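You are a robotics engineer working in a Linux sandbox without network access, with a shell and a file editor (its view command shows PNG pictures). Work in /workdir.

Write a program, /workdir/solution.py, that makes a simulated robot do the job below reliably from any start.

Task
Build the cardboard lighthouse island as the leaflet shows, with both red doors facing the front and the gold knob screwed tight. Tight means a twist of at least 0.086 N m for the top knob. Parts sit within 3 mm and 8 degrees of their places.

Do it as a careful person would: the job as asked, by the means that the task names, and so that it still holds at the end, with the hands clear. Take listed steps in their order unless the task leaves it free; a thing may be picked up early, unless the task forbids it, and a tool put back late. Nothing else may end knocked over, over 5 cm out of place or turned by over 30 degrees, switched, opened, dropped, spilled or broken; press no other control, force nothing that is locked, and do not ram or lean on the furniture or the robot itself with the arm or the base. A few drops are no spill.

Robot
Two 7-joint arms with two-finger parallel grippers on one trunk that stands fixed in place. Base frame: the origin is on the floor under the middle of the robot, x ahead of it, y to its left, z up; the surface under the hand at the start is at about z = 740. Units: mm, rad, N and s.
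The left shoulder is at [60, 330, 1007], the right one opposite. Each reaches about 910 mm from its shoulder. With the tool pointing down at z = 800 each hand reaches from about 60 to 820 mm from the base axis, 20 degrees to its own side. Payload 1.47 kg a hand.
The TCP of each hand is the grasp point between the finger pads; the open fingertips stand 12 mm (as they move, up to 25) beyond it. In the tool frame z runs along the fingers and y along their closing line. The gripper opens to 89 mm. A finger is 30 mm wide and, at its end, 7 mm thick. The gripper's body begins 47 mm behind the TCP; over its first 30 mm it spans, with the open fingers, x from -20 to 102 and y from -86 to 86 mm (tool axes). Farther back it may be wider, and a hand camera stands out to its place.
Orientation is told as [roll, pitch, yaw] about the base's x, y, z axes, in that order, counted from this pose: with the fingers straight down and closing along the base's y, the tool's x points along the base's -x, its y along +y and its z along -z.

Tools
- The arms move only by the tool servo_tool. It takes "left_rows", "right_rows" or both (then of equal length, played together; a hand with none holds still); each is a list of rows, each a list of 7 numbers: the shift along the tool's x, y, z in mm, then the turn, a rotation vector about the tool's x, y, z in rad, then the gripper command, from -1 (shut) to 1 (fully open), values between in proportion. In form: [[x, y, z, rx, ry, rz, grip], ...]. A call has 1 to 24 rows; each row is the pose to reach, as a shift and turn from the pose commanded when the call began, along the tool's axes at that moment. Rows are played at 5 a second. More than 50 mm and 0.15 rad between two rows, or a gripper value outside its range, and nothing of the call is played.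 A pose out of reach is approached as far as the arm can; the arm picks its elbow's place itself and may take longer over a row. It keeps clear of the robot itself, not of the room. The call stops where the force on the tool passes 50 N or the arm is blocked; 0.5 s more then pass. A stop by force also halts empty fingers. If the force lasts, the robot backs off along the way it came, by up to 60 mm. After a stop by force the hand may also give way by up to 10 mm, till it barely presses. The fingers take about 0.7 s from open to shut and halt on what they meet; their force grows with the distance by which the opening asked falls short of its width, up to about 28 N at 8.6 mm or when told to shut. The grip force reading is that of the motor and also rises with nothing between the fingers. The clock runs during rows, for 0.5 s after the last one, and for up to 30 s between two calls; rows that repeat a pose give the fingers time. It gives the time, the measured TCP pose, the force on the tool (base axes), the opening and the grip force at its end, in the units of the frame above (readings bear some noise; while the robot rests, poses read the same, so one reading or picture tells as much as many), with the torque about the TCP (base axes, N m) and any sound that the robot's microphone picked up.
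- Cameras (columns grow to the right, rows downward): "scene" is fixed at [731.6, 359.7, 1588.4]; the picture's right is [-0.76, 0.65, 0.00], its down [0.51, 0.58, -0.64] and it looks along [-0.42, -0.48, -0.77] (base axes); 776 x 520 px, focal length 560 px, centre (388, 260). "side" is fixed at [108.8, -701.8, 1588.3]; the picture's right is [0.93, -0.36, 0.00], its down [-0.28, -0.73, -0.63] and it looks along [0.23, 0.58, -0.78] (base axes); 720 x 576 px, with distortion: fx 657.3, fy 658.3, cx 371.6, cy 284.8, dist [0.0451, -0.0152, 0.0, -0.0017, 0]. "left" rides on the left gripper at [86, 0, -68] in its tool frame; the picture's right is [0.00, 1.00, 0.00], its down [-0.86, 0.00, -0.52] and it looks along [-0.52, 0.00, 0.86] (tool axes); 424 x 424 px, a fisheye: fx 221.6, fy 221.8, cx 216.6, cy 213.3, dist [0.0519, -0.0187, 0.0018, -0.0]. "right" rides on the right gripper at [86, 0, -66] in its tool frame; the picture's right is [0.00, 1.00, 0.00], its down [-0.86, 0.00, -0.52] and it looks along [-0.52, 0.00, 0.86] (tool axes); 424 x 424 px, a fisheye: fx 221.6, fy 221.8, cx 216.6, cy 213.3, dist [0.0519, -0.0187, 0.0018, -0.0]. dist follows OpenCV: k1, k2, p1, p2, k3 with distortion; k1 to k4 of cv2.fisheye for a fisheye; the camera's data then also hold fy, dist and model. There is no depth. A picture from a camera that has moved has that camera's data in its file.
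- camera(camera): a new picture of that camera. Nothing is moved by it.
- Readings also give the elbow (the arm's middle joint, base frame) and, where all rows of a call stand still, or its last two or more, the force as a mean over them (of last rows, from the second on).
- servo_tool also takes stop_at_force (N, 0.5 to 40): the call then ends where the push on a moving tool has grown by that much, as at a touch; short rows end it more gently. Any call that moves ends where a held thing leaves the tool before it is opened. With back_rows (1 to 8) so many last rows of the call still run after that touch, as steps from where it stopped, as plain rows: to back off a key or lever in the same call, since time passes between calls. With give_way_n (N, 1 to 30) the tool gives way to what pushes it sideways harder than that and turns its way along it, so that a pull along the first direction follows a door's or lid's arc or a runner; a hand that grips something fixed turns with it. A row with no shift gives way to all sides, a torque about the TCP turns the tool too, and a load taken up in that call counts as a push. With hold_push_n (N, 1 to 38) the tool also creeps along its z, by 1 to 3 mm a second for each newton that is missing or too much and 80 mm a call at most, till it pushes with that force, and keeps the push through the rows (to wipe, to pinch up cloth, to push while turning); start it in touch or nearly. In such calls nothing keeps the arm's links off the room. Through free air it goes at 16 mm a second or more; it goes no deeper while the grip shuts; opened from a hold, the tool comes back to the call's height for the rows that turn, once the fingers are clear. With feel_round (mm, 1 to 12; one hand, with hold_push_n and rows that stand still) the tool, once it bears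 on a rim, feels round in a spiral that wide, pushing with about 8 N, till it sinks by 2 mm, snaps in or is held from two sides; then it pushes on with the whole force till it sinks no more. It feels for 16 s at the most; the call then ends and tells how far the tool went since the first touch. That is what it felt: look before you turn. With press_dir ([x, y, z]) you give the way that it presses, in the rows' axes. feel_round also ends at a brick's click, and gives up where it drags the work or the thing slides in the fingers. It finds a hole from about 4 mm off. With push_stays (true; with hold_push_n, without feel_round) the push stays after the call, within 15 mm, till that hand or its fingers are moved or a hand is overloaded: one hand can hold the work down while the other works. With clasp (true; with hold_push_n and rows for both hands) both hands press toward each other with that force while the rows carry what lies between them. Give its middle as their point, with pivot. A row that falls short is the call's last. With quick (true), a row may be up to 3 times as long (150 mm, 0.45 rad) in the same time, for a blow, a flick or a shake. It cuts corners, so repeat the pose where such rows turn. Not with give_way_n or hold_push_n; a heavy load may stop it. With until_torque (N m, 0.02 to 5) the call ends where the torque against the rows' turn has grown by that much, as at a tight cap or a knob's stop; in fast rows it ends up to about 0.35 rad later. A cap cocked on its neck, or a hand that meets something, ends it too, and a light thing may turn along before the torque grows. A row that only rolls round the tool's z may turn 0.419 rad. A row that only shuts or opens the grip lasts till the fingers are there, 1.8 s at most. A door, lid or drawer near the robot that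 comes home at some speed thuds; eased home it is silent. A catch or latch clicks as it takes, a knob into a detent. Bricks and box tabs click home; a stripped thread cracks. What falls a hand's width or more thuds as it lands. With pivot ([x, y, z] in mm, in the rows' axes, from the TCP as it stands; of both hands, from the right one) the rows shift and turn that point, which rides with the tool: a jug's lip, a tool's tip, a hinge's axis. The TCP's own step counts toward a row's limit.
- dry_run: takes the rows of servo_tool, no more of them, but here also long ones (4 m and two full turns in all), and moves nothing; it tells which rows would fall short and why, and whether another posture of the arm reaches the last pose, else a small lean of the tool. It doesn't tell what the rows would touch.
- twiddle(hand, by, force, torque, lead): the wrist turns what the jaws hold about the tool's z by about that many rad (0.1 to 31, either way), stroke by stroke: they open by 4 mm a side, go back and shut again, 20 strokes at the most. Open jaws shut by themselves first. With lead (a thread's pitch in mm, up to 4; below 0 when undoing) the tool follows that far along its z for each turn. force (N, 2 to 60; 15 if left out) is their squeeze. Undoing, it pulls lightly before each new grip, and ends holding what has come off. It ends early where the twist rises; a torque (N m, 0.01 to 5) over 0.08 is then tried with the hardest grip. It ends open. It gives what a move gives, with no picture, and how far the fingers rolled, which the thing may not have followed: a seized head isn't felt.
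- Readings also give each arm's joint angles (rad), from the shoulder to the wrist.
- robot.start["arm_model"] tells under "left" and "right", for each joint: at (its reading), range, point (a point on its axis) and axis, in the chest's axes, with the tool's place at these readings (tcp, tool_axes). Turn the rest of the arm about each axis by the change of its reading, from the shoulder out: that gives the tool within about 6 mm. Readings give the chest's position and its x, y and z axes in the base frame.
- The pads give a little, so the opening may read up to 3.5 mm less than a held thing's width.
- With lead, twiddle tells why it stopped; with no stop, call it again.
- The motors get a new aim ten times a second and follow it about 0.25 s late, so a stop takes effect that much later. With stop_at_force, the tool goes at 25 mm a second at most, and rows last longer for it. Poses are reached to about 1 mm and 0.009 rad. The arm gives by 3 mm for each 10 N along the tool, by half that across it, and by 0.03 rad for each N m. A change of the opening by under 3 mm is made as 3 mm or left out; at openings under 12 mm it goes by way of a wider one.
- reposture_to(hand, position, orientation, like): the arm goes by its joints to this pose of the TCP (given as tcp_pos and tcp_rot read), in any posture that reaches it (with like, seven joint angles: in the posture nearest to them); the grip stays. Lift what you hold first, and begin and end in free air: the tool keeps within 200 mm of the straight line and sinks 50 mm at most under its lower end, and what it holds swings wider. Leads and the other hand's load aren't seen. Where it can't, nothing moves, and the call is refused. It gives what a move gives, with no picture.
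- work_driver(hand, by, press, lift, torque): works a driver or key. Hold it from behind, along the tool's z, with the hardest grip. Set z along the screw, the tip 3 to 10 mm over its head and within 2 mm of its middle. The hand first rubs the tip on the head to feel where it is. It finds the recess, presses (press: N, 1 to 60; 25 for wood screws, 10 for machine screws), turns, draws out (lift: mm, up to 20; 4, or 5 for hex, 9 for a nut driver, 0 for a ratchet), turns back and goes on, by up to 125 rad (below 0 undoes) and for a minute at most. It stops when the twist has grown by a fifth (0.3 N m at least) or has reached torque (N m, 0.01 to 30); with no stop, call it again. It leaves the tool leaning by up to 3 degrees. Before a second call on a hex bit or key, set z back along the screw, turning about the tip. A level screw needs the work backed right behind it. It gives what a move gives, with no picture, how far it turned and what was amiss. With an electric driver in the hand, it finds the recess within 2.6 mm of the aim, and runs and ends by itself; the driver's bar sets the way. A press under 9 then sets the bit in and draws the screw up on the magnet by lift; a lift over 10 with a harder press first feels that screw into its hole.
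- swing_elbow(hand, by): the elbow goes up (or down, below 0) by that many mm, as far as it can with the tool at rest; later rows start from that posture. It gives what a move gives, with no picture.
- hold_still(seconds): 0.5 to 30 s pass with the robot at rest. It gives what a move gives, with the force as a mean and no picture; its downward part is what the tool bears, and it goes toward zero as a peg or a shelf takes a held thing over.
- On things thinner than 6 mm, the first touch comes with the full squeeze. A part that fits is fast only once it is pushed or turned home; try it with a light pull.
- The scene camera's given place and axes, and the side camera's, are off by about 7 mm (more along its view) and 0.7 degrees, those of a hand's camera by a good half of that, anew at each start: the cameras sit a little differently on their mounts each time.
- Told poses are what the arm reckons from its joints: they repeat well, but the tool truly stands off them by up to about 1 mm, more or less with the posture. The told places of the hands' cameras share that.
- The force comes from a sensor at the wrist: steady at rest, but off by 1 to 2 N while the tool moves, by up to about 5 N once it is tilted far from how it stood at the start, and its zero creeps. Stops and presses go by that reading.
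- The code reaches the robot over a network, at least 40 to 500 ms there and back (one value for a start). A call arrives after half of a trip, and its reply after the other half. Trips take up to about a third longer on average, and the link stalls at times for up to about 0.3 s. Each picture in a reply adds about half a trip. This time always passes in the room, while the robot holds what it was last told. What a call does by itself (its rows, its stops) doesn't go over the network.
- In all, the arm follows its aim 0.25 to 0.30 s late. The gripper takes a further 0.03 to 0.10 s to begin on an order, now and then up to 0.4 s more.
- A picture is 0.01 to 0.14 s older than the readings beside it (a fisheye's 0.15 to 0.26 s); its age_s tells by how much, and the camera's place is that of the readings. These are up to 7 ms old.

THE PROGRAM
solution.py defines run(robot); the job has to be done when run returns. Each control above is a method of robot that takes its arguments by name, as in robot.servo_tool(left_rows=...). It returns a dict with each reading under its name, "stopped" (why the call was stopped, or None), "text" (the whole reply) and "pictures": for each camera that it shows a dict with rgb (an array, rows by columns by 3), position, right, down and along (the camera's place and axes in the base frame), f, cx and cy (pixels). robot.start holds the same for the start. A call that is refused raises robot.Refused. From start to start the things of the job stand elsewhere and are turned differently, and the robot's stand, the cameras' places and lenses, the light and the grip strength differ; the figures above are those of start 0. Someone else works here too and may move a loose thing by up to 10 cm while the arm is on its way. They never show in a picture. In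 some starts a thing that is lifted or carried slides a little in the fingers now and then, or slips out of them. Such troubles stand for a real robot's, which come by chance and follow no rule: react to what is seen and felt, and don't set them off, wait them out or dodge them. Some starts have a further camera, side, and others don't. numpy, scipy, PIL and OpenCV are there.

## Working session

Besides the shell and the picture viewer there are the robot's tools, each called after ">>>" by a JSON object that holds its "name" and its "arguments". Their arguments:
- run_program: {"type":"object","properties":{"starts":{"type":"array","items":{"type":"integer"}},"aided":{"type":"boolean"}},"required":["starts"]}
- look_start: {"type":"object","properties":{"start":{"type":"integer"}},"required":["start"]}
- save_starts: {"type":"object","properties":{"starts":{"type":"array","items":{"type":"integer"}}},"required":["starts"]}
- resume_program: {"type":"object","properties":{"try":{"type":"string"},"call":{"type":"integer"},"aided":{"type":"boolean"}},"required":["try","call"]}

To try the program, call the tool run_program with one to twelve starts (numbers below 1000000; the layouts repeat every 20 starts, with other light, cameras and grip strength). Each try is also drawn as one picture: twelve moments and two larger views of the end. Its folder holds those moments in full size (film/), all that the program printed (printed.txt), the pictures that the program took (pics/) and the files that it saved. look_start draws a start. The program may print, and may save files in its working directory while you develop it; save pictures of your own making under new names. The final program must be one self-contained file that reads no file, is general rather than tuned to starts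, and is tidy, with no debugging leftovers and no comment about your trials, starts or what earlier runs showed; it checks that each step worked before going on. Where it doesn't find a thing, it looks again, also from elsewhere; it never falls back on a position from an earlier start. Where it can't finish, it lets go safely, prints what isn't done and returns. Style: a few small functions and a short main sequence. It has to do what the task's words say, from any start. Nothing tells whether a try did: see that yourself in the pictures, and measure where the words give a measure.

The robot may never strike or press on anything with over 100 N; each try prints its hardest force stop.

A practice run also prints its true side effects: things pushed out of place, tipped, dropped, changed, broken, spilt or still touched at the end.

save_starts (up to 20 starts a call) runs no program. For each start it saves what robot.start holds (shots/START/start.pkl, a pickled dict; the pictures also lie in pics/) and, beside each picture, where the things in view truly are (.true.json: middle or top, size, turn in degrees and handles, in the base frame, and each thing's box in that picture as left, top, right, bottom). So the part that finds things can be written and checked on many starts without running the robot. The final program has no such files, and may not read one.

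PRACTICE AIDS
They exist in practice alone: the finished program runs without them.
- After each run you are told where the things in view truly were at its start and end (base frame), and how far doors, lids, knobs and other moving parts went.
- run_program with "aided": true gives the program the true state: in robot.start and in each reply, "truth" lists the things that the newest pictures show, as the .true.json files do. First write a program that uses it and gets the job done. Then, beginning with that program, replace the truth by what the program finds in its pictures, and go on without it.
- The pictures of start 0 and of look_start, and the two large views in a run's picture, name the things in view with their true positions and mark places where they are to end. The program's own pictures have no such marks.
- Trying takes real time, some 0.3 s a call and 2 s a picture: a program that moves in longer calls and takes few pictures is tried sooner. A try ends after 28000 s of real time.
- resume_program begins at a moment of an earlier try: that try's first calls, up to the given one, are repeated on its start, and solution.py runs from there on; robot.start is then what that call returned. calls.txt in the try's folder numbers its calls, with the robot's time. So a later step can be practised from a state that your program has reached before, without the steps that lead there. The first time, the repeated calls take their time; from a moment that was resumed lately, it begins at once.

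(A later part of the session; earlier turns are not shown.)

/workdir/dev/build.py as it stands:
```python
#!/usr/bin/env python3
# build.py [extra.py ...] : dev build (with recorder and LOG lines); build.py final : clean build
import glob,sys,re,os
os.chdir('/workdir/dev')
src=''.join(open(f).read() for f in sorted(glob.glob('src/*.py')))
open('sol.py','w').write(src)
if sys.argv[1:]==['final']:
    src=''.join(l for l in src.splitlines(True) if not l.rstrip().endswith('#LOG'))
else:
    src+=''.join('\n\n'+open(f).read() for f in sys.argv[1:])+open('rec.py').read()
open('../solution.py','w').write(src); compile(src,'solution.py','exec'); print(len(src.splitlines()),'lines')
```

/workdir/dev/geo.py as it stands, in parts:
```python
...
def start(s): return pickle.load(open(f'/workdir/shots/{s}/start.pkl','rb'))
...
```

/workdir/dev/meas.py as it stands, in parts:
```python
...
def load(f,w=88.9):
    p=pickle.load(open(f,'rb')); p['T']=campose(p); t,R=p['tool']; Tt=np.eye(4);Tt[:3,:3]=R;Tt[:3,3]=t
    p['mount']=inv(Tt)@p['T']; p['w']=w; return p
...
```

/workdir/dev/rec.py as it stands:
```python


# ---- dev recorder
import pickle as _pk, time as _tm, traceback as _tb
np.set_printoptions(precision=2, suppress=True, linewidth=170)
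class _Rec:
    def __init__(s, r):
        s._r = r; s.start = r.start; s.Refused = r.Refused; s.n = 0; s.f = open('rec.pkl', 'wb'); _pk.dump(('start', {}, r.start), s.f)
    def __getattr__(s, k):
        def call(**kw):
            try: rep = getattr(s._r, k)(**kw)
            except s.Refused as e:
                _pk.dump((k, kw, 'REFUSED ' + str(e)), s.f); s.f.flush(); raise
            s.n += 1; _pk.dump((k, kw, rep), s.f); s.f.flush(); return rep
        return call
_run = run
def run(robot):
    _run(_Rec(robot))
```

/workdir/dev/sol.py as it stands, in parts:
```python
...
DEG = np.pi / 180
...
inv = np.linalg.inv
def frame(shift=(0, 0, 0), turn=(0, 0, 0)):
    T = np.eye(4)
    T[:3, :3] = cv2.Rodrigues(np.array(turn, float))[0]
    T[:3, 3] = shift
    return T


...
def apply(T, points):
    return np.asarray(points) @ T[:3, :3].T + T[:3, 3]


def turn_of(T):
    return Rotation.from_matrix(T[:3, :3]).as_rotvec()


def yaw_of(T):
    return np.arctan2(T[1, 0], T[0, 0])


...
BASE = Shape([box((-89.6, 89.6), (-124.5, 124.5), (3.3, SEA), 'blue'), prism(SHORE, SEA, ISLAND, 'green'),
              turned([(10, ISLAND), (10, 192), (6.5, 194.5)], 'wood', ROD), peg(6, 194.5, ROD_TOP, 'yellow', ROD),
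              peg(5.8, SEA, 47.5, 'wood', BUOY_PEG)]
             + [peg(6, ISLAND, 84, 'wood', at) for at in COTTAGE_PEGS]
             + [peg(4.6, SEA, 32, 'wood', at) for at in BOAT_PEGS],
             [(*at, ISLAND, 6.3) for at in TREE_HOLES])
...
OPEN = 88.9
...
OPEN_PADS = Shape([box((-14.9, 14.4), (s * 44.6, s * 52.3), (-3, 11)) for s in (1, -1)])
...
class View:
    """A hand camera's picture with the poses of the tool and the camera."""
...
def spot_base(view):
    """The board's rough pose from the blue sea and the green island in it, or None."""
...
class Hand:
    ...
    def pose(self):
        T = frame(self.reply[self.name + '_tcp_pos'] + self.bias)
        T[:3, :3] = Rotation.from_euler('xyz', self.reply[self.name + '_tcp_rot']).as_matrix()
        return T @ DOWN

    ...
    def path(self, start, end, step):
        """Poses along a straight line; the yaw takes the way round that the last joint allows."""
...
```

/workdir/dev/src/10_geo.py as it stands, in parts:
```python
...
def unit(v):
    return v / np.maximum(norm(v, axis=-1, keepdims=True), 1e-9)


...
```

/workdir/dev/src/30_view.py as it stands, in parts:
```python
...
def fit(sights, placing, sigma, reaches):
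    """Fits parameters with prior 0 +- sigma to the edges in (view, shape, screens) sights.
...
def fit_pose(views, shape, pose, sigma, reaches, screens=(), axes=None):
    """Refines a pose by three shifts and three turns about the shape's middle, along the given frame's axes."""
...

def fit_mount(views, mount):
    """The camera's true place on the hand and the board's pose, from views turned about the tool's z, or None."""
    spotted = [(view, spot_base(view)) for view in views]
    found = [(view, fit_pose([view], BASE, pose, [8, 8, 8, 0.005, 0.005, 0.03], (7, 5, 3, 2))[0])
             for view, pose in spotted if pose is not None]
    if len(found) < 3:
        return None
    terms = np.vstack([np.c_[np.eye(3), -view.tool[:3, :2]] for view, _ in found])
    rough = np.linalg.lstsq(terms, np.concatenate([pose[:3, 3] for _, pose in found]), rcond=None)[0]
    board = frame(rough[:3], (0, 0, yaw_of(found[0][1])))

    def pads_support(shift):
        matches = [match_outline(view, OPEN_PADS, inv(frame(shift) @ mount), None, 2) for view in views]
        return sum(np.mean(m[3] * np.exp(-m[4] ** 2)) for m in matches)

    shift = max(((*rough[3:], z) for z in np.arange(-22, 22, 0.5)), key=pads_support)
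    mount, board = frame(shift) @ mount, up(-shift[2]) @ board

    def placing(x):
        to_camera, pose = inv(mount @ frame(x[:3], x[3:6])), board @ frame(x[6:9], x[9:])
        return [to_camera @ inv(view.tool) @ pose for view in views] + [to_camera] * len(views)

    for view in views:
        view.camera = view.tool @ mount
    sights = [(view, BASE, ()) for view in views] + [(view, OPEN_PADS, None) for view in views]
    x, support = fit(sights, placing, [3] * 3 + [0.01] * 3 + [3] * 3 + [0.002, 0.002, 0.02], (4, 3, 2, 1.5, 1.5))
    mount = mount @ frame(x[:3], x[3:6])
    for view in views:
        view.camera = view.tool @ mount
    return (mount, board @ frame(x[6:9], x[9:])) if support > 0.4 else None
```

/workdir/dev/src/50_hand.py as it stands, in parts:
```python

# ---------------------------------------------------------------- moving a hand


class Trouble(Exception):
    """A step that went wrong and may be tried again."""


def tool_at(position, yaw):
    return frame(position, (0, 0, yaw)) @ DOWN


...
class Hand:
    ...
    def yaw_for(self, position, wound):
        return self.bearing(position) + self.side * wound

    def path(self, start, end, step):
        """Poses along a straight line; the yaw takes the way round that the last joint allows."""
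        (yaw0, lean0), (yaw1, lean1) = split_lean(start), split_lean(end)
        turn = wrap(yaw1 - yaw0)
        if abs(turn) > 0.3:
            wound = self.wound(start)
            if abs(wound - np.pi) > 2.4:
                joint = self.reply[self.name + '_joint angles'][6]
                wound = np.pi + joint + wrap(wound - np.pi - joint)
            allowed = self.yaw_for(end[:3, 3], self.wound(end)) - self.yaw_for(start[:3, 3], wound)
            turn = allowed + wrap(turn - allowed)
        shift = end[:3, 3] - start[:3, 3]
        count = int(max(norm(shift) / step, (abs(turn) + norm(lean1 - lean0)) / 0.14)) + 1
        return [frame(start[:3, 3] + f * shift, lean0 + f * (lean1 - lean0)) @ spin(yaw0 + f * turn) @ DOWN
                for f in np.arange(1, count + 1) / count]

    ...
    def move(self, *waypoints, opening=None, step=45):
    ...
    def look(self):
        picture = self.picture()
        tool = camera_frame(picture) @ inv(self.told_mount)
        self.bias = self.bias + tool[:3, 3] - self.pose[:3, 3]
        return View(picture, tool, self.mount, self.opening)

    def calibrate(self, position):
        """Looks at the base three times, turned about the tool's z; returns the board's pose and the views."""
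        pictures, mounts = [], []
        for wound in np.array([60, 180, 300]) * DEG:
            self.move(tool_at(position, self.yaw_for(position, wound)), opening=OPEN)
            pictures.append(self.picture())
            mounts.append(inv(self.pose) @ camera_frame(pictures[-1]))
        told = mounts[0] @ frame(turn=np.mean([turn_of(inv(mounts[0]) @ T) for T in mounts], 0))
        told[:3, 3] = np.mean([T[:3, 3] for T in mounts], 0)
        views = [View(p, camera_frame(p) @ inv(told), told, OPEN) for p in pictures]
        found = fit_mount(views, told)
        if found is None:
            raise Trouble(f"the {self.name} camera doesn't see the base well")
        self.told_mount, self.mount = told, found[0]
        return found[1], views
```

View /workdir/start0/pics/000_scene.png

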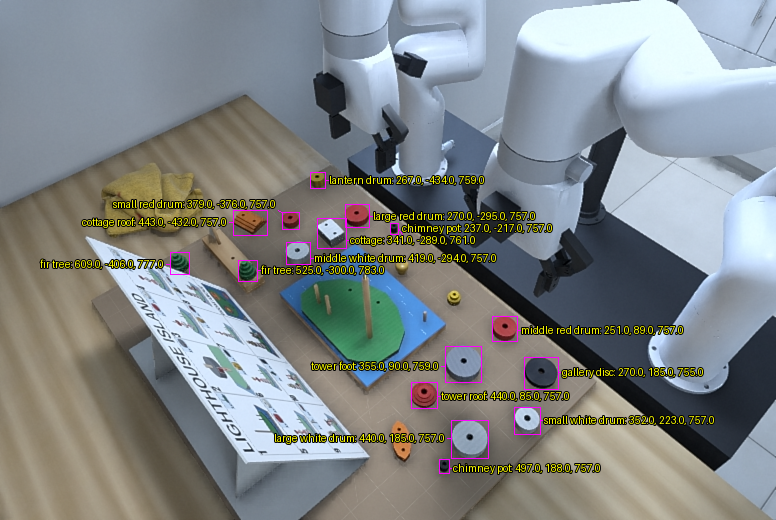

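```bash
cd /workdir; ls runs/010_start0 runs/010_start0/pics; cat shots/0/pics/*scene*.true.json | head -c 1800; python3 -c "
import pickle
s=pickle.load(open('shots/0/start.pkl','rb'))
print(s.keys()); print(s['arm_model']); print(s['text'][:1500])"
```

```text
runs/010_start0:
calls.txt
film
film.png
pics
printed.txt
rec.pkl
solution.py
survey.pkl

runs/010_start0/pics:
000_left.json
000_left.png
000_right.json
000_right.png
000_scene.json
000_scene.png
000_side.json
000_side.png
003_left.json
003_left.png
006_left.json
006_left.png
008_left.json
008_left.png
011_left.json
011_left.png
015_left.json
015_left.png
017_left.json
017_left.png
020_left.json
020_left.png
024_right.json
024_right.png
026_right.json
026_right.png
029_right.json
029_right.png
031_right.json
031_right.png
035_right.json
035_right.png
037_right.json
037_right.png
040_right.json
040_right.png
{"time_s": 0.0, "things": [{"name": "tower foot", "centre": [355.0, 90.0, 759.0], "size": [58.0, 58.0, 20.0], "yaw": -20.0, "tilt": 0, "foot_top_z": [749.0, 769.0], "box": [445, 346, 481, 382]}, {"name": "large white drum", "centre": [440.0, 185.0, 757.0], "size": [53.0, 53.0, 16.0], "yaw": -90.0, "tilt": 0, "foot_top_z": [749.0, 765.0], "box": [451, 420, 488, 458]}, {"name": "large red drum", "centre": [270.0, -295.0, 757.0], "size": [49.0, 49.0, 16.0], "yaw": -90.0, "tilt": 0, "foot_top_z": [749.0, 765.0], "box": [345, 204, 369, 227]}, {"name": "middle white drum", "centre": [419.0, -294.0, 757.0], "size": [45.0, 45.0, 16.0], "yaw": 101.0, "tilt": 0, "foot_top_z": [749.0, 765.0], "box": [286, 242, 310, 264]}, {"name": "middle red drum", "centre": [251.0, 89.0, 757.0], "size": [41.0, 41.0, 16.0], "yaw": -180.0, "tilt": 0, "foot_top_z": [749.0, 765.0], "box": [492, 316, 517, 341]}, {"name": "small white drum",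 "centre": [352.0, 223.0, 757.0], "size": [37.0, 37.0, 16.0], "yaw": -13.0, "tilt": 0, "foot_top_z": [749.0, 765.0], "box": [514, 407, 540, 434]}, {"name": "small red drum", "centre": [379.0, -376.0, 757.0], "size": [33.0, 33.0, 16.0], "yaw": 125.0, "tilt": 0, "foot_top_z": [749.0, 765.0], "box": [282, 212, 299, 229]}, {"name": "gallery disc", "centre": [270.0, 185.0, 755.0], "size": [52.0, 52.0, 12.0], "yaw": -90.0, "tilt": 0, "foot_top_z": [749.0, 761.0], "box": [524, 357, 558, 389]}, {"name": "lantern drum", "centre": [267.0, -434.0, 759.0], "size": [30.0, 30.0, 20.0], "yaw": -111.0, "tilt": 0, "foot_top_z": [749.0, 769.0], "box": [310, 172, 325, 188]}, {"name": "tower roof", "centre": [440.0, 85.0, 757.0], "size": [42.0, 42.0, 16.0], "yaw": -90.0, "tilt": 0, "foot_top_z": [749.0, 765.0], "box": [411, 382, 437, 408]}, {"name": "cottage", "centre": [341.0, -289.0dict_keys(['stopped', 'text', 'time_s', 'left_tcp_pos', 'left_tcp_rot', 'left_ft_force', 'left_torque', 'left_grip_width', 'left_gripper_force', 'left_joint angles', 'left_elbow', 'right_tcp_pos', 'right_tcp_rot', 'right_ft_force', 'right_torque', 'right_grip_width', 'right_gripper_force', 'right_joint angles', 'right_elbow', 'chest position', 'chest axes', 'pictures', 'arm_model'])
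{'left': {'at': [1.07006, -0.4393, -0.39828, 2.07869, -0.16633, 1.47376, -2.4192], 'range': [[-3.05433, 3.05433], [-2.02458, 2.05949], [-3.05433, 3.05433], [-0.05236, 3.15905], [-3.05433, 3.05433], [-1.65806, 3.10669], [-3.05433, 3.05433]], 'point': [[60.0, 330.0, 0.0], [60.0, 330.0, 0.0], [0.2, 439.3, 265.2], [39.1, 410.7, 285.8], [308.8, 189.9, 328.4], [308.8, 189.9, 328.4], [365.8, 139.7, 231.3]], 'axis': [[0.0, 0.0, -1.0], [0.8773, 0.48, 0.0], [0.2042, -0.3731, -0.9051], [0.6401, 0.7504, -0.165], [-0.7465, 0.6582, 0.0976], [0.6613, 0.7501, -0.0002], [0.0007, -0.0003, 1.0]], 'slides': [False, False, False, False, False, False, False], 'tcp': [365.7, 139.8, 81.5], 'tool_axes': [[-1.0, 0.0002, 0.0007], [0.0002, 1.0, 0.0003], [-0.0007, 0.0003, -1.0]]}, 'right': {'at': [1.03376, -0.38519, -0.35832, 2.01568, -0.13142, 1.48911, -2.43316], 'range': [[-3.05433, 3.05433], [-2.02458, 2.05949], [-3.05433, 3.05433], [-0.05236, 3.15905], [-3.05433, 3.05433], [-1.65806, 3.10669], [-3.05433, 3.05433]], 'point': [[60.0, -330.0, 0.0], [60.0, -330.0, 0.0], [3.7, -424.6, 271.5], [42.8, -394.9, 290.0], [313.0, -175.9, 338.8], [313.0, -175.9, 338.8], [370.5, -126.2, 241.8]], 'axis': [[0.0, 0.0, 1.0], [-0.8593, 0.5115, 0.0], [-0.1922, -0.3229, 0.9267], [-0.6384, 0.7583, 0.1318], [0.7555, 0.6501, -0.0812], [-0.6522, 0.758, 0.0012], [-0.0005, 0.0011, -1.0]], 'slides': [False, False, False, False, False, False, False], 'tcp': [370.5, -126.1, 92.0], 'tool_axes': [[-1.0, -0.0021, 0.0005], [-0.0021, 1.0, 0.0011], [-0.0005, 0.0011, -1.0]]}}
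time_s: 0.0
left_tcp_pos: [365.6, 140.0, 1088.6]
left_tcp_rot: [0.0, 0.0, 0.0]
left_ft_force: [0.0, 0.0, 0.0]
left_torque: [0.0, 0.0, 0.0]
left_grip_width: 88.9
left_gripper_force: 0.2
left_joint angles: [1.07, -0.44, -0.398, 2.079, -0.166, 1.473, -2.419]
left_elbow: [39.0, 411.0, 1292.9]
right_tcp_pos: [370.6, -126.0, 1099.0]
right_tcp_rot: [0.002, 0.0, 0.002]
right_ft_force: [0.0, 0.0, 0.0]
right_torque: [0.0, 0.0, 0.0]
right_grip_width: 88.9
right_gripper_force: 0.1
right_joint angles: [1.033, -0.386, -0.358, 2.016, -0.131, 1.489, -2.433]
right_elbow: [43.0, -395.0, 1297.0]
chest position: [0.1, 0.0, 1007.0]
chest axes: [[1.0, 0.0004, 0.0], [-0.0004, 1.0, 0.0], [0.0, 0.0, 1.0]]
```

```bash
cd /workdir; python3 -c "
import cv2,glob,numpy as np
for s in (0,10,12):
    fs=sorted(f for f in glob.glob(f'runs/010_start{s}/pics/*.png') if '000' not in f)
    im=[cv2.imread(f) for f in fs]; print(len(im))
    while len(im)%4: im.append(im[0]*0)
    cv2.imwrite(f'v/sv{s}.png',np.vstack([np.hstack(im[i:i+4]) for i in range(0,len(im),4)]))
"
```

```text
14
14
14
```

View /workdir/v/sv10.png

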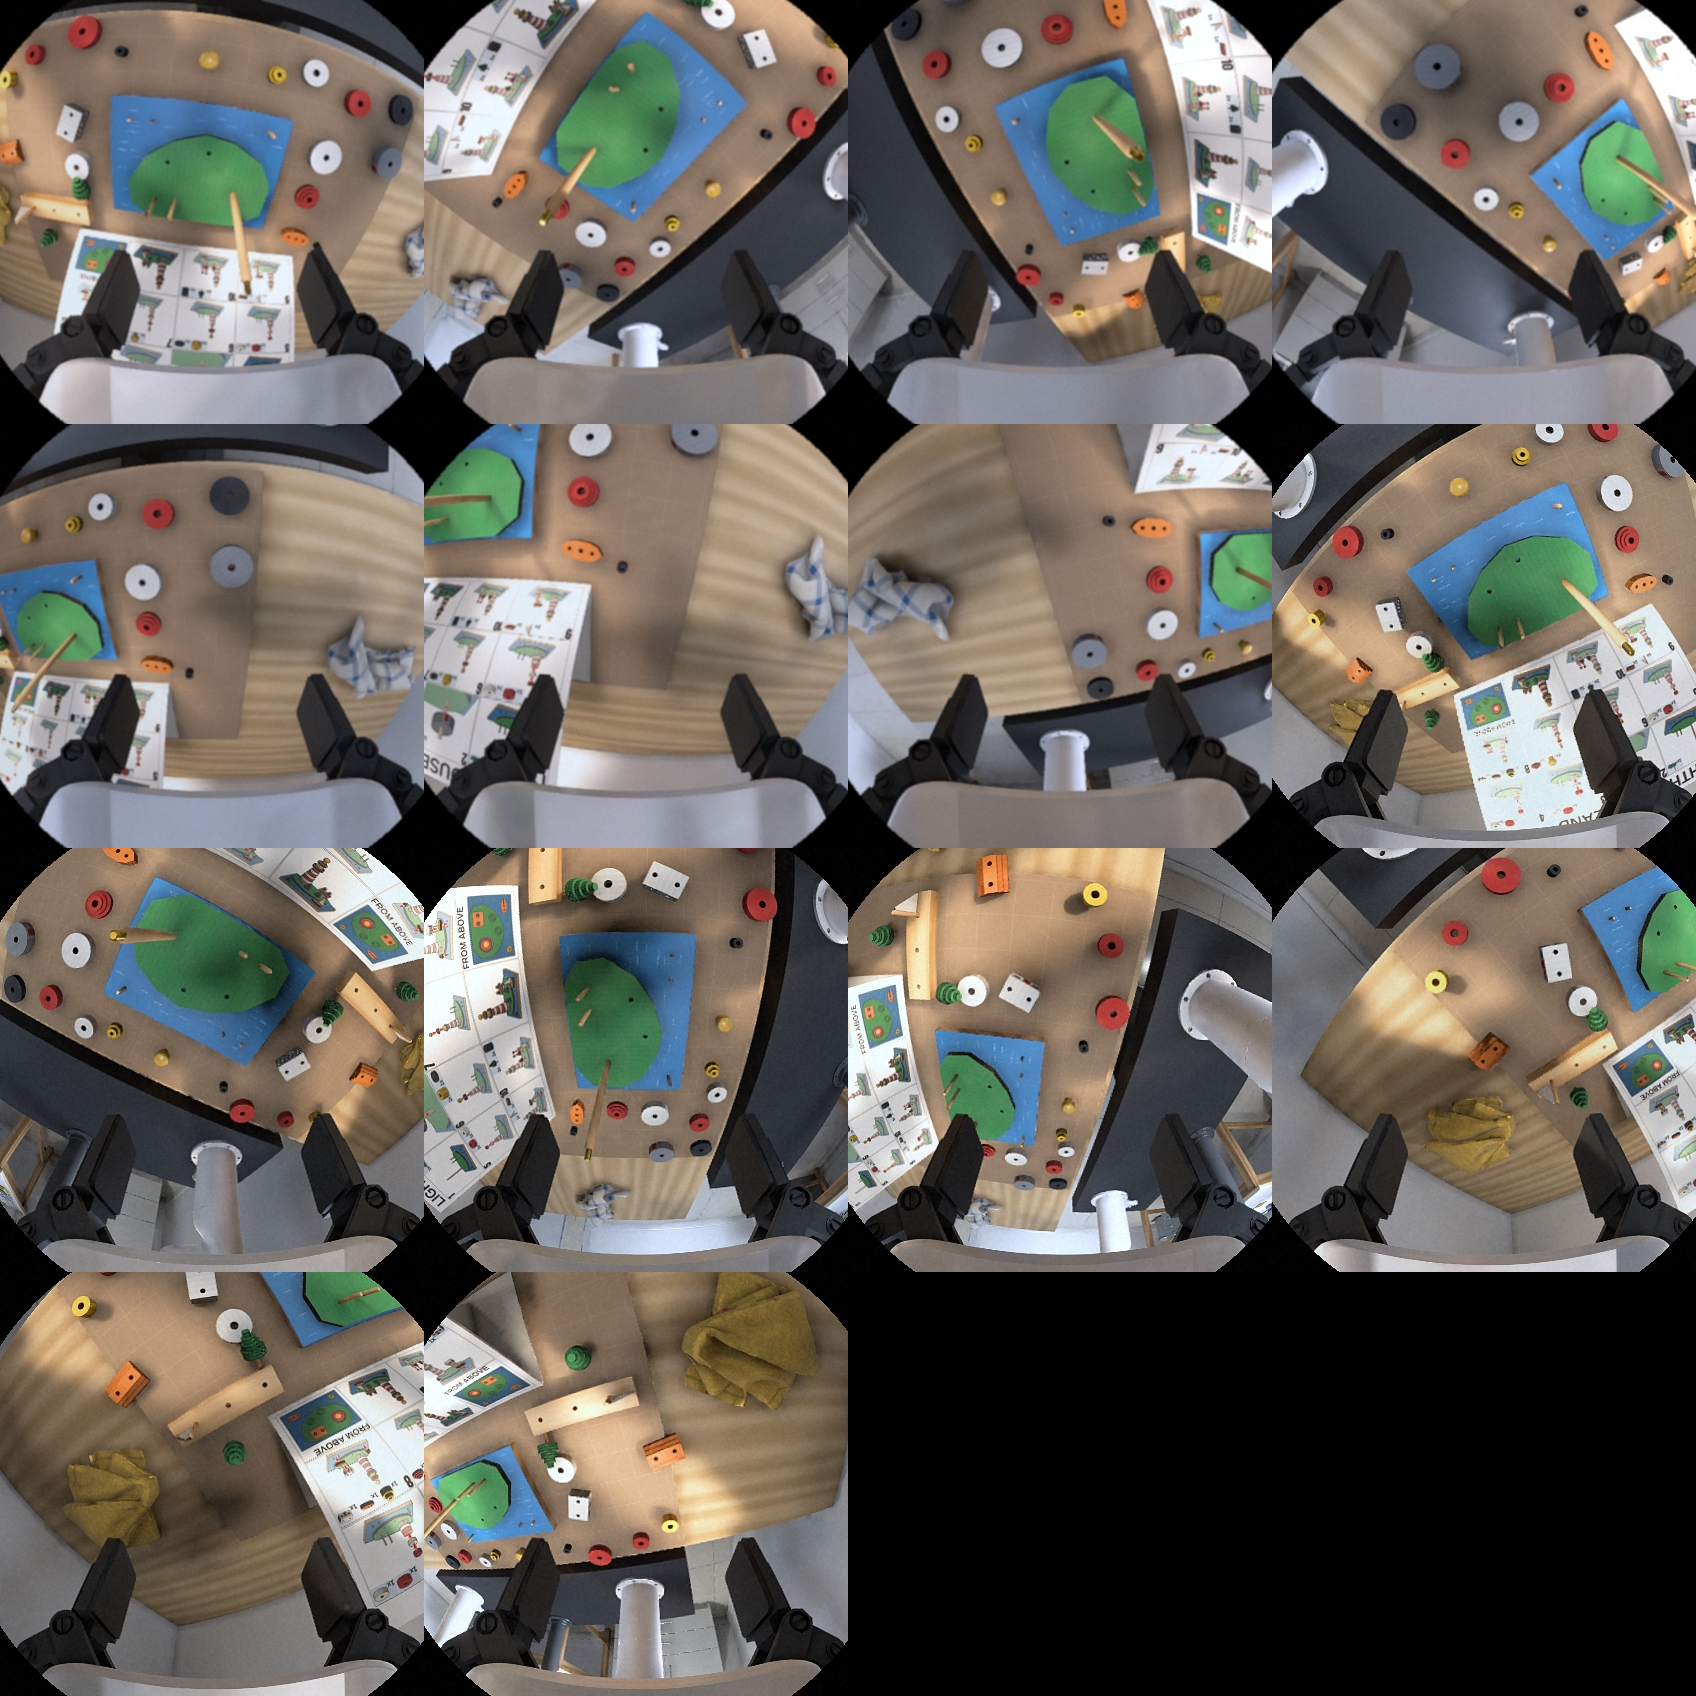

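```bash
cd /workdir/dev; cat > /tmp/a.py <<'E'
import sys,pickle,json,glob; sys.path.insert(0,'/workdir/dev')
from sol import *
np.set_printoptions(precision=1,suppress=True,linewidth=170)
class R: pass
for s in range(0,60):
    r=R(); r.start=pickle.load(open(f'/workdir/shots/{s}/start.pkl','rb'))
    o=[]
    for n in ('left','right'):
        h=Hand(r,n); b=spot_base(View(r.start['pictures'][n],h.pose,h.mount,OPEN))
        o.append((h.pose[:3,3].round().astype(int).tolist(), h.mount[:3,3].round().astype(int).tolist(), None if b is None else b[:2,3].round().astype(int).tolist()))
    zs=sorted({t['foot_top_z'][0] for f in glob.glob(f'/workdir/shots/{s}/pics/*.true.json') for t in json.load(open(f))['things']})
    if s<24 or None in (o[0][2],o[1][2]): print(s,*o[0],'|',*o[1],r.start['chest position'],zs[:3])
E
python3 /tmp/a.py
```

```text
0 [366, 140, 1089] [87, 0, -68] [411, -101] | [371, -126, 1099] [86, 0, -67] [417, -105] [0.1, 0.0, 1007.0] [749.0, 755.0]
1 [439, 149, 1013] [86, 0, -68] [622, -105] | [439, -147, 1054] [87, 0, -68] [618, -102] [-0.1, 0.1, 1007.0] [740.0, 749.0]
2 [360, 290, 1097] [87, 0, -68] [514, -10] | [381, -90, 1090] [87, 0, -68] [514, -2] [0.1, 0.0, 1007.0] [749.0, 755.0]
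3 [417, 201, 1033] [87, 0, -68] [462, -52] | [376, -109, 1079] [86, 0, -69] [466, -57] [0.0, -0.1, 1007.0] [735.0, 740.0, 749.0]
4 [438, 272, 1013] [86, 0, -68] [527, -14] | [382, -84, 1084] [86, 0, -69] [509, -8] [0.0, 0.0, 1007.1] [738.0, 749.0]
5 [446, 127, 1011] [87, 0, -68] [412, -112] | [532, -218, 998] [86, 0, -68] [417, -110] [-0.2, 0.0, 1006.9] [730.0, 749.0]
6 [403, 228, 1042] [86, 0, -68] [614, -48] | [429, -174, 1004] [87, 0, -68] [610, -60] [0.0, 0.1, 1006.9] [749.0]
7 [426, 179, 1025] [87, 0, -68] [514, -60] | [433, -166, 1029] [86, 1, -68] [515, -57] [0.1, -0.1, 1007.1] [749.0, 755.0]
8 [395, 242, 1069] [86, 0, -68] [462, 0] | [387, -56, 1060] [87, 0, -68] [458, -6] [-0.0, 0.0, 1007.0] [738.0, 749.0]
9 [380, 93, 1092] [86, 0, -68] [470, -163] | [401, -233, 1090] [87, 0, -68] [470, -156] [0.2, 0.0, 1007.1] [749.0, 755.0]
10 [406, 223, 1070] [87, 0, -68] [410, -107] | [438, -148, 1066] [86, 0, -69] [414, -105] [0.0, 0.1, 1006.9] [734.0, 749.0]
11 [496, 440, 1067] [87, 0, -68] [461, 49] | [458, -64, 1021] [86, 0, -69] [460, 42] [-0.1, -0.1, 1006.9] [728.0, 737.0, 738.0]
12 [432, 168, 1010] [86, 0, -68] [508, -151] | [421, -192, 1086] [86, -1, -68] [513, -159] [-0.0, -0.1, 1007.1] [735.0, 739.0, 749.0]
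13 [428, 177, 1078] [86, 0, -68] [464, -112] | [448, -117, 1037] [87, -1, -68] [464, -105] [0.0, -0.1, 1007.0] [735.0, 740.0, 749.0]
14 [558, 337, 1031] [86, 0, -68] None | [442, -138, 1027] [86, 0, -69] [564, -58] [-0.0, 0.1, 1006.9] [738.0, 749.0, 755.0]
15 [392, 245, 1085] [87, 0, -68] [569, -6] | [441, -140, 1000] [87, 0, -69] [566, -2] [-0.0, -0.1, 1007.1] [739.0, 740.0, 749.0]
16 [388, 252, 1073] [87, 0, -68] [564, -57] | [430, -173, 1075] [86, 0, -69] [570, -54] [-0.2, 0.0, 1007.0] [738.0, 749.0]
17 [400, 233, 1101] [87, 0, -67] [516, -11] | [364, -144, 1093] [87, 0, -69] [515, -9] [0.2, -0.0, 1007.0] [740.0, 749.0, 755.0]
18 [440, 144, 1032] [86, 0, -67] [568, -116] | [446, -268, 1036] [87, 0, -68] [566, -105] [0.1, 0.0, 1007.0] [739.0, 740.0, 749.0]
19 [551, 359, 1004] [87, 0, -68] None | [447, -122, 1006] [87, 0, -68] [509, -10] [-0.1, 0.0, 1007.1] [737.0, 749.0, 755.0]
20 [435, 160, 1052] [86, 0, -68] [410, -105] | [368, -135, 1092] [87, 0, -68] [414, -108] [-0.0, 0.2, 1006.9] [749.0, 755.0]
21 [370, 129, 1080] [87, 0, -68] [615, -111] | [420, -194, 1082] [87, 1, -68] [611, -111] [-0.2, 0.0, 1007.0] [740.0, 749.0]
22 [369, 278, 1102] [86, 0, -68] [510, -3] | [446, -124, 1047] [87, 0, -68] [510, -6] [-0.1, 0.0, 1007.0] [749.0, 755.0]
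23 [404, 225, 1053] [87, 0, -68] [464, -48] | [429, -175, 1042] [86, 0, -68] [464, -60] [0.1, 0.0, 1007.0] [735.0, 740.0, 749.0]
54 [583, 279, 997] [86, 0, -68] None | [435, -159, 1023] [87, 0, -69] [564, -51] [-0.1, 0.0, 1006.9] [738.0, 749.0, 755.0]
```

```bash
cd /workdir/dev; python3 - <<'E'
import re
s=open('src/30_view.py').read()
i=s.index('def fit_mount')
s=s[:i]+'''def fit_mount(views, mount):
    """The camera's true place on the hand and the board's pose, from turned and tilted views; or None."""
    spotted = [(view, spot_base(view)) for view in views]
    found = [(view, fit_pose([view], BASE, pose, [10, 10, 10, 0.006, 0.006, 0.03], (8, 6, 4, 3, 2))[0])
             for view, pose in spotted if pose is not None]
    if len(found) < 3:
        return None
    terms = np.vstack([np.c_[np.eye(3), -view.tool[:3, :3]] for view, _ in found])
    rough = np.linalg.lstsq(terms, np.concatenate([pose[:3, 3] for _, pose in found]), rcond=None)[0]
    mount, board = frame(rough[3:]) @ mount, frame(rough[:3], (0, 0, yaw_of(found[0][1])))
    for pads, reaches in (([], (5, 4, 3, 2)), (views, (3, 2, 1.5, 1.5))):
        def placing(x):
            to_camera, pose = inv(mount @ frame(x[:3], x[3:6])), board @ frame(x[6:9], x[9:])
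            return [to_camera @ inv(view.tool) @ pose for view in views] + [to_camera] * len(pads)

        sights = [(view, BASE, ()) for view in views] + [(view, OPEN_PADS, None) for view in pads]
        x, support = fit(sights, placing, [3] * 3 + [0.01] * 3 + [3] * 3 + [0.001, 0.001, 0.02], reaches)
        mount, board = mount @ frame(x[:3], x[3:6]), board @ frame(x[6:9], x[9:])
        print('mount', mount[:3, 3], 'board', board[:3, 3], turn_of(board) * 1000, support)  #LOG
        for view in views:
            view.camera = view.tool @ mount
    return (mount, board) if support > 0.4 else None
'''
open('src/30_view.py','w').write(s)
s=open('src/50_hand.py').read()
s=s.replace('''    def calibrate(self, position):
        """Looks at the base three times, turned about the tool's z; returns the board's pose and the views."""
        pictures, mounts = [], []
        for wound in np.array([60, 180, 300]) * DEG:
            self.move(tool_at(position, self.yaw_for(position, wound)), opening=OPEN)
''','''    def calibrate(self, board):
        """Looks at the base from four sides; returns the board's pose and the views."""
        pictures, mounts, middle = [], [], apply(board, (-25, 20 * self.side, 0))
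        for wound, pitch in np.array([(45, 22), (135, -14), (225, 22), (315, -14)]) * DEG:
            tool = tool_at(middle, self.yaw_for(middle, wound)) @ frame(turn=(0, -pitch, 0))
            back = 265 / -tool[2, 2]
            self.move(tool @ frame((back * 0.15 - 65, 0, -back)), opening=OPEN)
''')
open('src/50_hand.py','w').write(s)
E
cat > t_survey.py <<'E'
def run(robot):
    import pickle
    hands=[Hand(robot,'left'),Hand(robot,'right')]
    park=lambda h: h.move(tool_at((250,420*h.side,1060),h.side*1.2))
    b=None
    for h in hands:
        b=b if b is not None else spot_base(View(robot.start['pictures'][h.name],h.pose,h.mount,OPEN))
    if b is None: b=frame((480,-60,749))
    park(hands[1]); out={}
    for h in hands:
        s=h.side
        try:
            board,views=h.calibrate(b)
        except Trouble as e:
            print(e); park(h); continue
        b=board
        for p,w in (((-110,190*s,250),270),((-40,330*s,250),200),((90,300*s,250),120),((40,280*s,250),30)):
            p=apply(b,p); h.move(tool_at(p,h.yaw_for(p,w*DEG))); views.append(h.look())
        out[h.name]=(board,[(dict(v.lens,rgb=v.rgb.astype(np.uint8)),v.tool,h.mount) for v in views]); park(h)
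    pickle.dump(out,open('survey.pkl','wb'))
E
python3 build.py t_survey.py; python3 - <<'E'
import sys; sys.path.insert(0,'/workdir/dev')
from sol import *
np.set_printoptions(precision=2,suppress=True)
for pitch in (22,-14):
    tool=tool_at((0,0,0),0)@frame(turn=(0,-pitch*DEG,0)); back=265/-tool[2,2]; T=tool@frame((back*.15-65,0,-back))
    c=T@frame((86,0,-68)); print(pitch,T[:3,3],c[:3,3],T[:3,2], np.degrees(np.arctan2(*(-apply(inv(c),(0,0,0))[[0]]),apply(inv(c),(0,0,0))[2])))
E
```

```text
563 lines
22 [-86.55   0.   273.29] [-191.76    0.    304.12] [ 0.37  0.   -0.93] 10.233091270247495
-14 [ 89.39   0.   259.19] [ 22.4    0.   345.97] [-0.24  0.   -0.97] 10.296134023379942
```

```bash
cd /workdir/dev; python3 - <<'E'
s=open('src/50_hand.py').read()
s=s.replace('''    def path(self, start, end, step):''','''    def overreach(self, tool):
        """By how much the arm would have to be longer to take this pose easily."""
        x, y, z = apply(inv(tool), self.shoulder)
        return np.hypot(np.hypot(x, y) - WRIST_OFFSET, z + WRIST_BACK) - ARM_LENGTH

    def within_reach(self, tool):
        """The pose, shifted toward the shoulder as far as needed."""
        while self.overreach(tool) > 0:
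            tool = frame(5 * unit((self.shoulder - tool[:3, 3]) * (1, 1, 0))) @ tool
        return tool

    def path(self, start, end, step):''')
s=s.replace('''class Trouble(''','''ARM_LENGTH, WRIST_BACK, WRIST_OFFSET = 632, 247, 76


class Trouble(''').replace('''moving a hand


ARM''','''moving a hand

ARM''')
s=s.replace("self.move(tool @ frame((back * 0.15 - 65, 0, -back)), opening=OPEN)","self.move(self.within_reach(tool @ frame((back * 0.15 - 65, 0, -back))), opening=OPEN)")
open('src/50_hand.py','w').write(s)
s=open('t_survey.py').read()
s=s.replace("h.move(tool_at(p,h.yaw_for(p,w*DEG)))","h.move(h.within_reach(tool_at(p,h.yaw_for(p,w*DEG))))")
open('t_survey.py','w').write(s)
E
python3 build.py t_survey.py
```

```text
576 lines
```

>>> {"name": "run_program", "arguments": {"starts": [1,3,4,11]}}

```text
start 1: the program ran to its end; ended at 61 s after 35 calls; force stops 0; side effects: none; picture: runs/011_start1/film.png
truly, at the start (base frame, mm): tower foot middle [555.0, 90.0, 759.0], turned -20.0 degrees; large white drum middle [633.0, 227.0, 757.0], turned 21.0 degrees; large red drum middle [479.0, -328.0, 757.0], turned -77.0 degrees; middle white drum middle [663.0, -317.0, 757.0], turned 89.0 degrees; middle red drum middle [455.0, 95.0, 757.0], turned 35.0 degrees; small white drum middle [560.0, 221.0, 757.0], turned -16.0 degrees; small red drum middle [473.0, -473.0, 754.0], turned 3.0 degrees; gallery disc middle [449.0, 185.0, 755.0], turned 135.0 degrees; lantern drum middle [445.0, -419.0, 759.0], turned 167.0 degrees; tower roof middle [640.0, 85.0, 757.0], turned -90.0 degrees; cottage middle [546.0, -320.0, 761.0], turned 7.0 degrees; cottage roof middle [611.0, -445.0, 757.0], turned 94.0 degrees; chimney pot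 middle [758.0, 154.0, 757.0], turned -58.0 degrees; chimney pot middle [450.0, -213.0, 757.0], turned -2.0 degrees; fir tree middle [794.0, -354.0, 777.0], turned 5.0 degrees; fir tree middle [799.0, -430.0, 777.0], turned -163.0 degrees
truly, at the end (base frame, mm): tower foot middle [555.0, 90.0, 759.0], turned -20.0 degrees; large white drum middle [633.0, 227.0, 757.0], turned 21.0 degrees; large red drum middle [479.0, -328.0, 757.0], turned -77.0 degrees; middle white drum middle [663.0, -317.0, 757.0], turned 89.0 degrees; middle red drum middle [455.0, 95.0, 757.0], turned 35.0 degrees; small white drum middle [560.0, 221.0, 757.0], turned -16.0 degrees; small red drum middle [473.0, -473.0, 754.0], turned 3.0 degrees; gallery disc middle [449.0, 185.0, 755.0], turned 135.0 degrees; lantern drum middle [445.0, -419.0, 759.0], turned 167.0 degrees; tower roof middle [640.0, 85.0, 757.0], turned -90.0 degrees; cottage middle [546.0, -320.0, 761.0], turned 7.0 degrees; cottage roof middle [611.0, -445.0, 757.0], turned 94.0 degrees; chimney pot middle [758.0, 154.0, 757.0], turned -58.0 degrees; chimney pot middle [450.0, -213.0, 757.0], turned -2.0 degrees; fir tree middle [794.0, -354.0, 777.0], turned 5.0 degrees; fir tree middle [799.0, -430.0, 777.0], turned -163.0 degrees
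mount [ 86.51  -0.88 -61.44] board [ 616.45 -105.27  748.76] [ 0.05 -2.5  -0.51] 0.8069251488216201
mount [ 85.95  -1.04 -61.48] board [ 616.51 -105.24  748.69] [ 0.19 -4.61  0.17] 0.7162739337933199
mount [ 88.71  -2.41 -67.54] board [ 614.66 -104.53  749.57] [ 1.21 -1.76  7.07] 0.7634404054839411
mount [ 87.95  -3.42 -66.38] board [ 614.55 -104.37  748.67] [ 0.9  -4.15  6.48] 0.6677837326252597

start 3: the program ran to its end; ended at 65 s after 35 calls; force stops 0; side effects: none; picture: runs/011_start3/film.png
truly, at the start (base frame, mm): tower foot middle [405.0, 140.0, 759.0], turned -20.0 degrees; large white drum middle [468.0, 255.0, 757.0], turned -95.0 degrees; large red drum middle [283.0, -238.0, 757.0], turned -137.0 degrees; middle white drum middle [476.0, -268.0, 757.0], turned 163.0 degrees; middle red drum middle [320.0, 162.0, 757.0], turned -15.0 degrees; small white drum middle [305.0, 91.0, 757.0], turned 78.0 degrees; small red drum middle [370.0, -414.0, 757.0], turned -139.0 degrees; gallery disc middle [552.0, 278.0, 755.0], turned -76.0 degrees; lantern drum middle [400.0, -333.0, 759.0], turned -86.0 degrees; tower roof middle [490.0, 135.0, 757.0], turned -90.0 degrees; cottage middle [399.0, -224.0, 761.0], turned 114.0 degrees; cottage roof middle [661.0, -400.0, 757.0], turned -22.0 degrees; chimney pot middle [588.0, 220.0, 757.0], turned 116.0 degrees; chimney pot middle [348.0, -179.0, 757.0], turned 165.0 degrees; fir tree middle [481.0, -201.0, 765.0], turned -29.0 degrees; fir tree middle [465.0, -418.0, 768.0], turned 17.0 degrees
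truly, at the end (base frame, mm): tower foot middle [405.0, 140.0, 759.0], turned -20.0 degrees; large white drum middle [468.0, 255.0, 757.0], turned -95.0 degrees; large red drum middle [283.0, -238.0, 757.0], turned -137.0 degrees; middle white drum middle [476.0, -268.0, 757.0], turned 163.0 degrees; middle red drum middle [320.0, 162.0, 757.0], turned -15.0 degrees; small white drum middle [305.0, 91.0, 757.0], turned 78.0 degrees; small red drum middle [370.0, -414.0, 757.0], turned -139.0 degrees; gallery disc middle [552.0, 278.0, 755.0], turned -76.0 degrees; lantern drum middle [400.0, -333.0, 759.0], turned -86.0 degrees; tower roof middle [490.0, 135.0, 757.0], turned -90.0 degrees; cottage middle [399.0, -224.0, 761.0], turned 114.0 degrees; cottage roof middle [661.0, -400.0, 757.0], turned -22.0 degrees; chimney pot middle [588.0, 220.0, 757.0], turned 116.0 degrees; chimney pot middle [348.0, -179.0, 757.0], turned 165.0 degrees; fir tree middle [481.0, -201.0, 765.0], turned -29.0 degrees; fir tree middle [465.0, -418.0, 768.0], turned 17.0 degrees
mount [ 88.23  -1.07 -70.45] board [465.49 -53.86 749.06] [ 0.66 -0.74  3.65] 0.8661564053983106
mount [ 88.38  -0.88 -69.03] board [465.37 -53.88 748.26] [ 2.   -1.49  2.24] 0.7161574832549098
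mount [ 89.6   -4.97 -71.94] board [465.3  -55.5  749.48] [-0.3  -0.58  2.85] 0.8585827717937862
mount [ 89.63  -4.84 -70.59] board [465.28 -55.62 748.67] [-0.02 -0.61  0.  ] 0.7338679605392476

start 4: the program ran to its end; ended at 61 s after 35 calls; force stops 0; side effects: none; picture: runs/011_start4/film.png
truly, at the start (base frame, mm): tower foot middle [467.0, 208.0, 759.0], turned 162.0 degrees; large white drum middle [512.0, 314.0, 757.0], turned 74.0 degrees; large red drum middle [353.0, -166.0, 757.0], turned -58.0 degrees; middle white drum middle [373.0, -68.0, 757.0], turned -85.0 degrees; middle red drum middle [378.0, 154.0, 757.0], turned 119.0 degrees; small white drum middle [662.0, 265.0, 757.0], turned -7.0 degrees; small red drum middle [325.0, -375.0, 753.0], turned 34.0 degrees; gallery disc middle [388.0, 311.0, 755.0], turned -17.0 degrees; lantern drum middle [436.0, -298.0, 759.0], turned 84.0 degrees; tower roof middle [540.0, 185.0, 757.0], turned -90.0 degrees; cottage middle [455.0, -227.0, 761.0], turned 2.0 degrees; cottage roof middle [565.0, -261.0, 757.0], turned 178.0 degrees; chimney pot middle [593.0, 324.0, 757.0], turned -6.0 degrees; chimney pot middle [640.0, -78.0, 757.0], turned 121.0 degrees; fir tree middle [699.0, -246.0, 777.0], turned -168.0 degrees; fir tree middle [717.0, -341.0, 777.0], turned -7.0 degrees
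truly, at the end (base frame, mm): tower foot middle [467.0, 208.0, 759.0], turned 162.0 degrees; large white drum middle [512.0, 314.0, 757.0], turned 74.0 degrees; large red drum middle [353.0, -166.0, 757.0], turned -58.0 degrees; middle white drum middle [373.0, -68.0, 757.0], turned -85.0 degrees; middle red drum middle [378.0, 154.0, 757.0], turned 119.0 degrees; small white drum middle [662.0, 265.0, 757.0], turned -7.0 degrees; small red drum middle [325.0, -375.0, 753.0], turned 34.0 degrees; gallery disc middle [388.0, 311.0, 755.0], turned -17.0 degrees; lantern drum middle [436.0, -298.0, 759.0], turned 84.0 degrees; tower roof middle [540.0, 185.0, 757.0], turned -90.0 degrees; cottage middle [455.0, -227.0, 761.0], turned 2.0 degrees; cottage roof middle [565.0, -261.0, 757.0], turned 178.0 degrees; chimney pot middle [593.0, 324.0, 757.0], turned -6.0 degrees; chimney pot middle [640.0, -78.0, 757.0], turned 121.0 degrees; fir tree middle [699.0, -246.0, 777.0], turned -168.0 degrees; fir tree middle [717.0, -341.0, 777.0], turned -7.0 degrees
mount [ 93.51  -0.37 -62.05] board [515.37  -6.33 748.99] [-2.53 -1.49  1.2 ] 0.8202611698354224
mount [ 93.28  -0.5  -62.14] board [515.41  -6.37 748.97] [-3.19 -1.85  1.3 ] 0.7249648106487488
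mount [ 83.49  -1.16 -67.15] board [514.95  -4.72 748.83] [ 0.02 -0.15  4.18] 0.8527024743453424
mount [ 82.9   -1.39 -66.77] board [514.93  -4.76 748.5 ] [ 0.71 -0.47  3.51] 0.7485665488235533

start 11: the program ran to its end; ended at 57 s after 40 calls; force stops 0; side effects: none; picture: runs/011_start11/film.png
truly, at the start (base frame, mm): tower foot middle [418.0, 287.0, 759.0], turned -99.0 degrees; large white drum middle [490.0, 335.0, 757.0], turned -90.0 degrees; large red drum middle [279.0, -180.0, 757.0], turned -57.0 degrees; middle white drum middle [490.0, -145.0, 757.0], turned -90.0 degrees; middle red drum middle [315.0, 225.0, 757.0], turned 90.0 degrees; small white drum middle [422.0, 367.0, 757.0], turned -13.0 degrees; small red drum middle [380.0, -221.0, 757.0], turned -138.0 degrees; gallery disc middle [328.0, 347.0, 755.0], turned 135.0 degrees; lantern drum middle [409.0, -328.0, 755.0], turned 32.0 degrees; tower roof middle [551.0, 226.0, 757.0], turned 77.0 degrees; cottage middle [405.0, -150.0, 761.0], turned -110.0 degrees; cottage roof middle [290.0, -323.0, 755.0], turned -105.0 degrees; chimney pot middle [593.0, 141.0, 757.0], turned -81.0 degrees; chimney pot middle [350.0, -52.0, 757.0], turned -86.0 degrees; fir tree middle [584.0, -34.0, 765.0], turned 14.0 degrees; fir tree middle [529.0, -371.0, 756.0], turned -5.0 degrees
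truly, at the end (base frame, mm): tower foot middle [418.0, 287.0, 759.0], turned -99.0 degrees; large white drum middle [490.0, 335.0, 757.0], turned -90.0 degrees; large red drum middle [279.0, -180.0, 757.0], turned -57.0 degrees; middle white drum middle [490.0, -145.0, 757.0], turned -90.0 degrees; middle red drum middle [315.0, 225.0, 757.0], turned 90.0 degrees; small white drum middle [422.0, 367.0, 757.0], turned -13.0 degrees; small red drum middle [380.0, -221.0, 757.0], turned -138.0 degrees; gallery disc middle [328.0, 347.0, 755.0], turned 135.0 degrees; lantern drum middle [409.0, -328.0, 755.0], turned 32.0 degrees; tower roof middle [551.0, 226.0, 757.0], turned 77.0 degrees; cottage middle [405.0, -150.0, 761.0], turned -110.0 degrees; cottage roof middle [290.0, -323.0, 755.0], turned -105.0 degrees; chimney pot middle [593.0, 141.0, 757.0], turned -81.0 degrees; chimney pot middle [350.0, -52.0, 757.0], turned -86.0 degrees; fir tree middle [584.0, -34.0, 765.0], turned 14.0 degrees; fir tree middle [529.0, -371.0, 756.0], turned -5.0 degrees
mount [ 92.94  -2.75 -52.93] board [466.27  43.18 729.05] [-0.14  0.26 -2.52] 0.8535159069358669
mount [ 90.88  -4.37 -53.93] board [467.57  44.4  730.23] [0.75 1.63 7.18] 0.7140369439604312
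mount [ 78.88   0.28 -62.57] board [465.28  45.31 749.39] [ 0.6  -0.51  2.09] 0.8202507366134194
mount [ 78.33   0.12 -61.4 ] board [465.21  45.28 748.55] [ 1.41 -0.65  1.75] 0.7084191945856985
```

```bash
cd /workdir; cat runs/011_start11/calls.txt | head -30; cat > /tmp/a.py <<'E'
import sys,pickle; sys.path.insert(0,'/workdir/dev')
from sol import *
np.set_printoptions(precision=2,suppress=True,linewidth=170)
f=open('runs/011_start11/rec.pkl','rb')
for i in range(14):
    k,kw,r=pickle.load(f)
    if k=='servo_tool': 
        h=[x for x in kw if x.endswith('rows')][0]; print(i,h,len(kw[h]),r['stopped'],r['left_tcp_pos'],r['left_tcp_rot'],r['left_joint angles']); print('    ',r['text'][:200].split('time_s')[0])
    else: print(i,k)
E
python3 /tmp/a.py; python3 -c "
import cv2,glob,numpy as np
fs=sorted(f for f in glob.glob('runs/011_start11/pics/*left.png') if '000' not in f)[:4]
cv2.imwrite('v/a.png',np.hstack([cv2.imread(f) for f in fs]))"
```

```text
1 2.9 s servo_tool
2 6.4 s servo_tool
3 6.5 s camera
4 7.6 s servo_tool
5 7.7 s camera
6 8.5 s servo_tool
7 9.3 s servo_tool
8 9.4 s camera
9 10.2 s servo_tool
10 11.0 s servo_tool
11 11.1 s camera
12 12.3 s servo_tool
13 13.1 s servo_tool
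14 13.2 s camera
15 14.0 s servo_tool
16 14.8 s servo_tool
17 14.9 s camera
18 15.8 s servo_tool
19 15.8 s camera
20 18.1 s servo_tool
21 18.2 s camera
22 23.3 s servo_tool
23 27.7 s servo_tool
24 31.1 s servo_tool
25 31.2 s camera
26 35.0 s servo_tool
27 35.1 s camera
28 39.0 s servo_tool
29 39.0 s camera
30 43.0 s servo_tool
0 start
1 right_rows 11 None [495.8, 439.6, 1066.7] [0.0, 0.0, 0.0] [-1.553, -0.295, 1.143, 1.861, 0.272, 1.414, 2.67]
     
2 left_rows 11 None [357.1, 70.2, 1024.4] [0.004, -0.372, 0.171] [-1.377, -2.023, 0.559, 2.236, 1.398, 2.258, 3.011]
     
3 camera
4 left_rows 16 None [360.3, 77.2, 1024.6] [-0.043, -0.346, 0.26] [-1.433, -2.023, 0.534, 2.243, 1.417, 2.306, 3.058]
     
5 camera
6 left_rows 22 None [361.2, 78.1, 1024.5] [-0.047, -0.337, 0.269] [-1.436, -2.016, 0.538, 2.239, 1.417, 2.307, 3.063]
     
7 left_rows 7 None [361.2, 78.0, 1025.9] [-0.047, -0.337, 0.269] [-1.436, -2.012, 0.536, 2.236, 1.415, 2.307, 3.063]
     
8 camera
9 left_rows 22 None [361.2, 79.2, 1025.7] [-0.04, -0.335, 0.276] [-1.457, -2.019, 0.522, 2.229, 1.415, 2.327, 3.06]
     
10 left_rows 16 None [361.2, 80.7, 1026.9] [-0.04, -0.333, 0.276] [-1.459, -2.014, 0.522, 2.229, 1.41, 2.327, 3.054]
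     
11 camera
12 left_rows 22 None [361.2, 80.9, 1026.7] [-0.052, -0.33, 0.288] [-1.459, -2.012, 0.524, 2.234, 1.414, 2.327, 3.065]
     
13 left_rows 11 None [361.3, 82.3, 1027.5] [-0.052, -0.33, 0.288] [-1.48, -2.019, 0.506, 2.234, 1.419, 2.344, 3.058]
     
```

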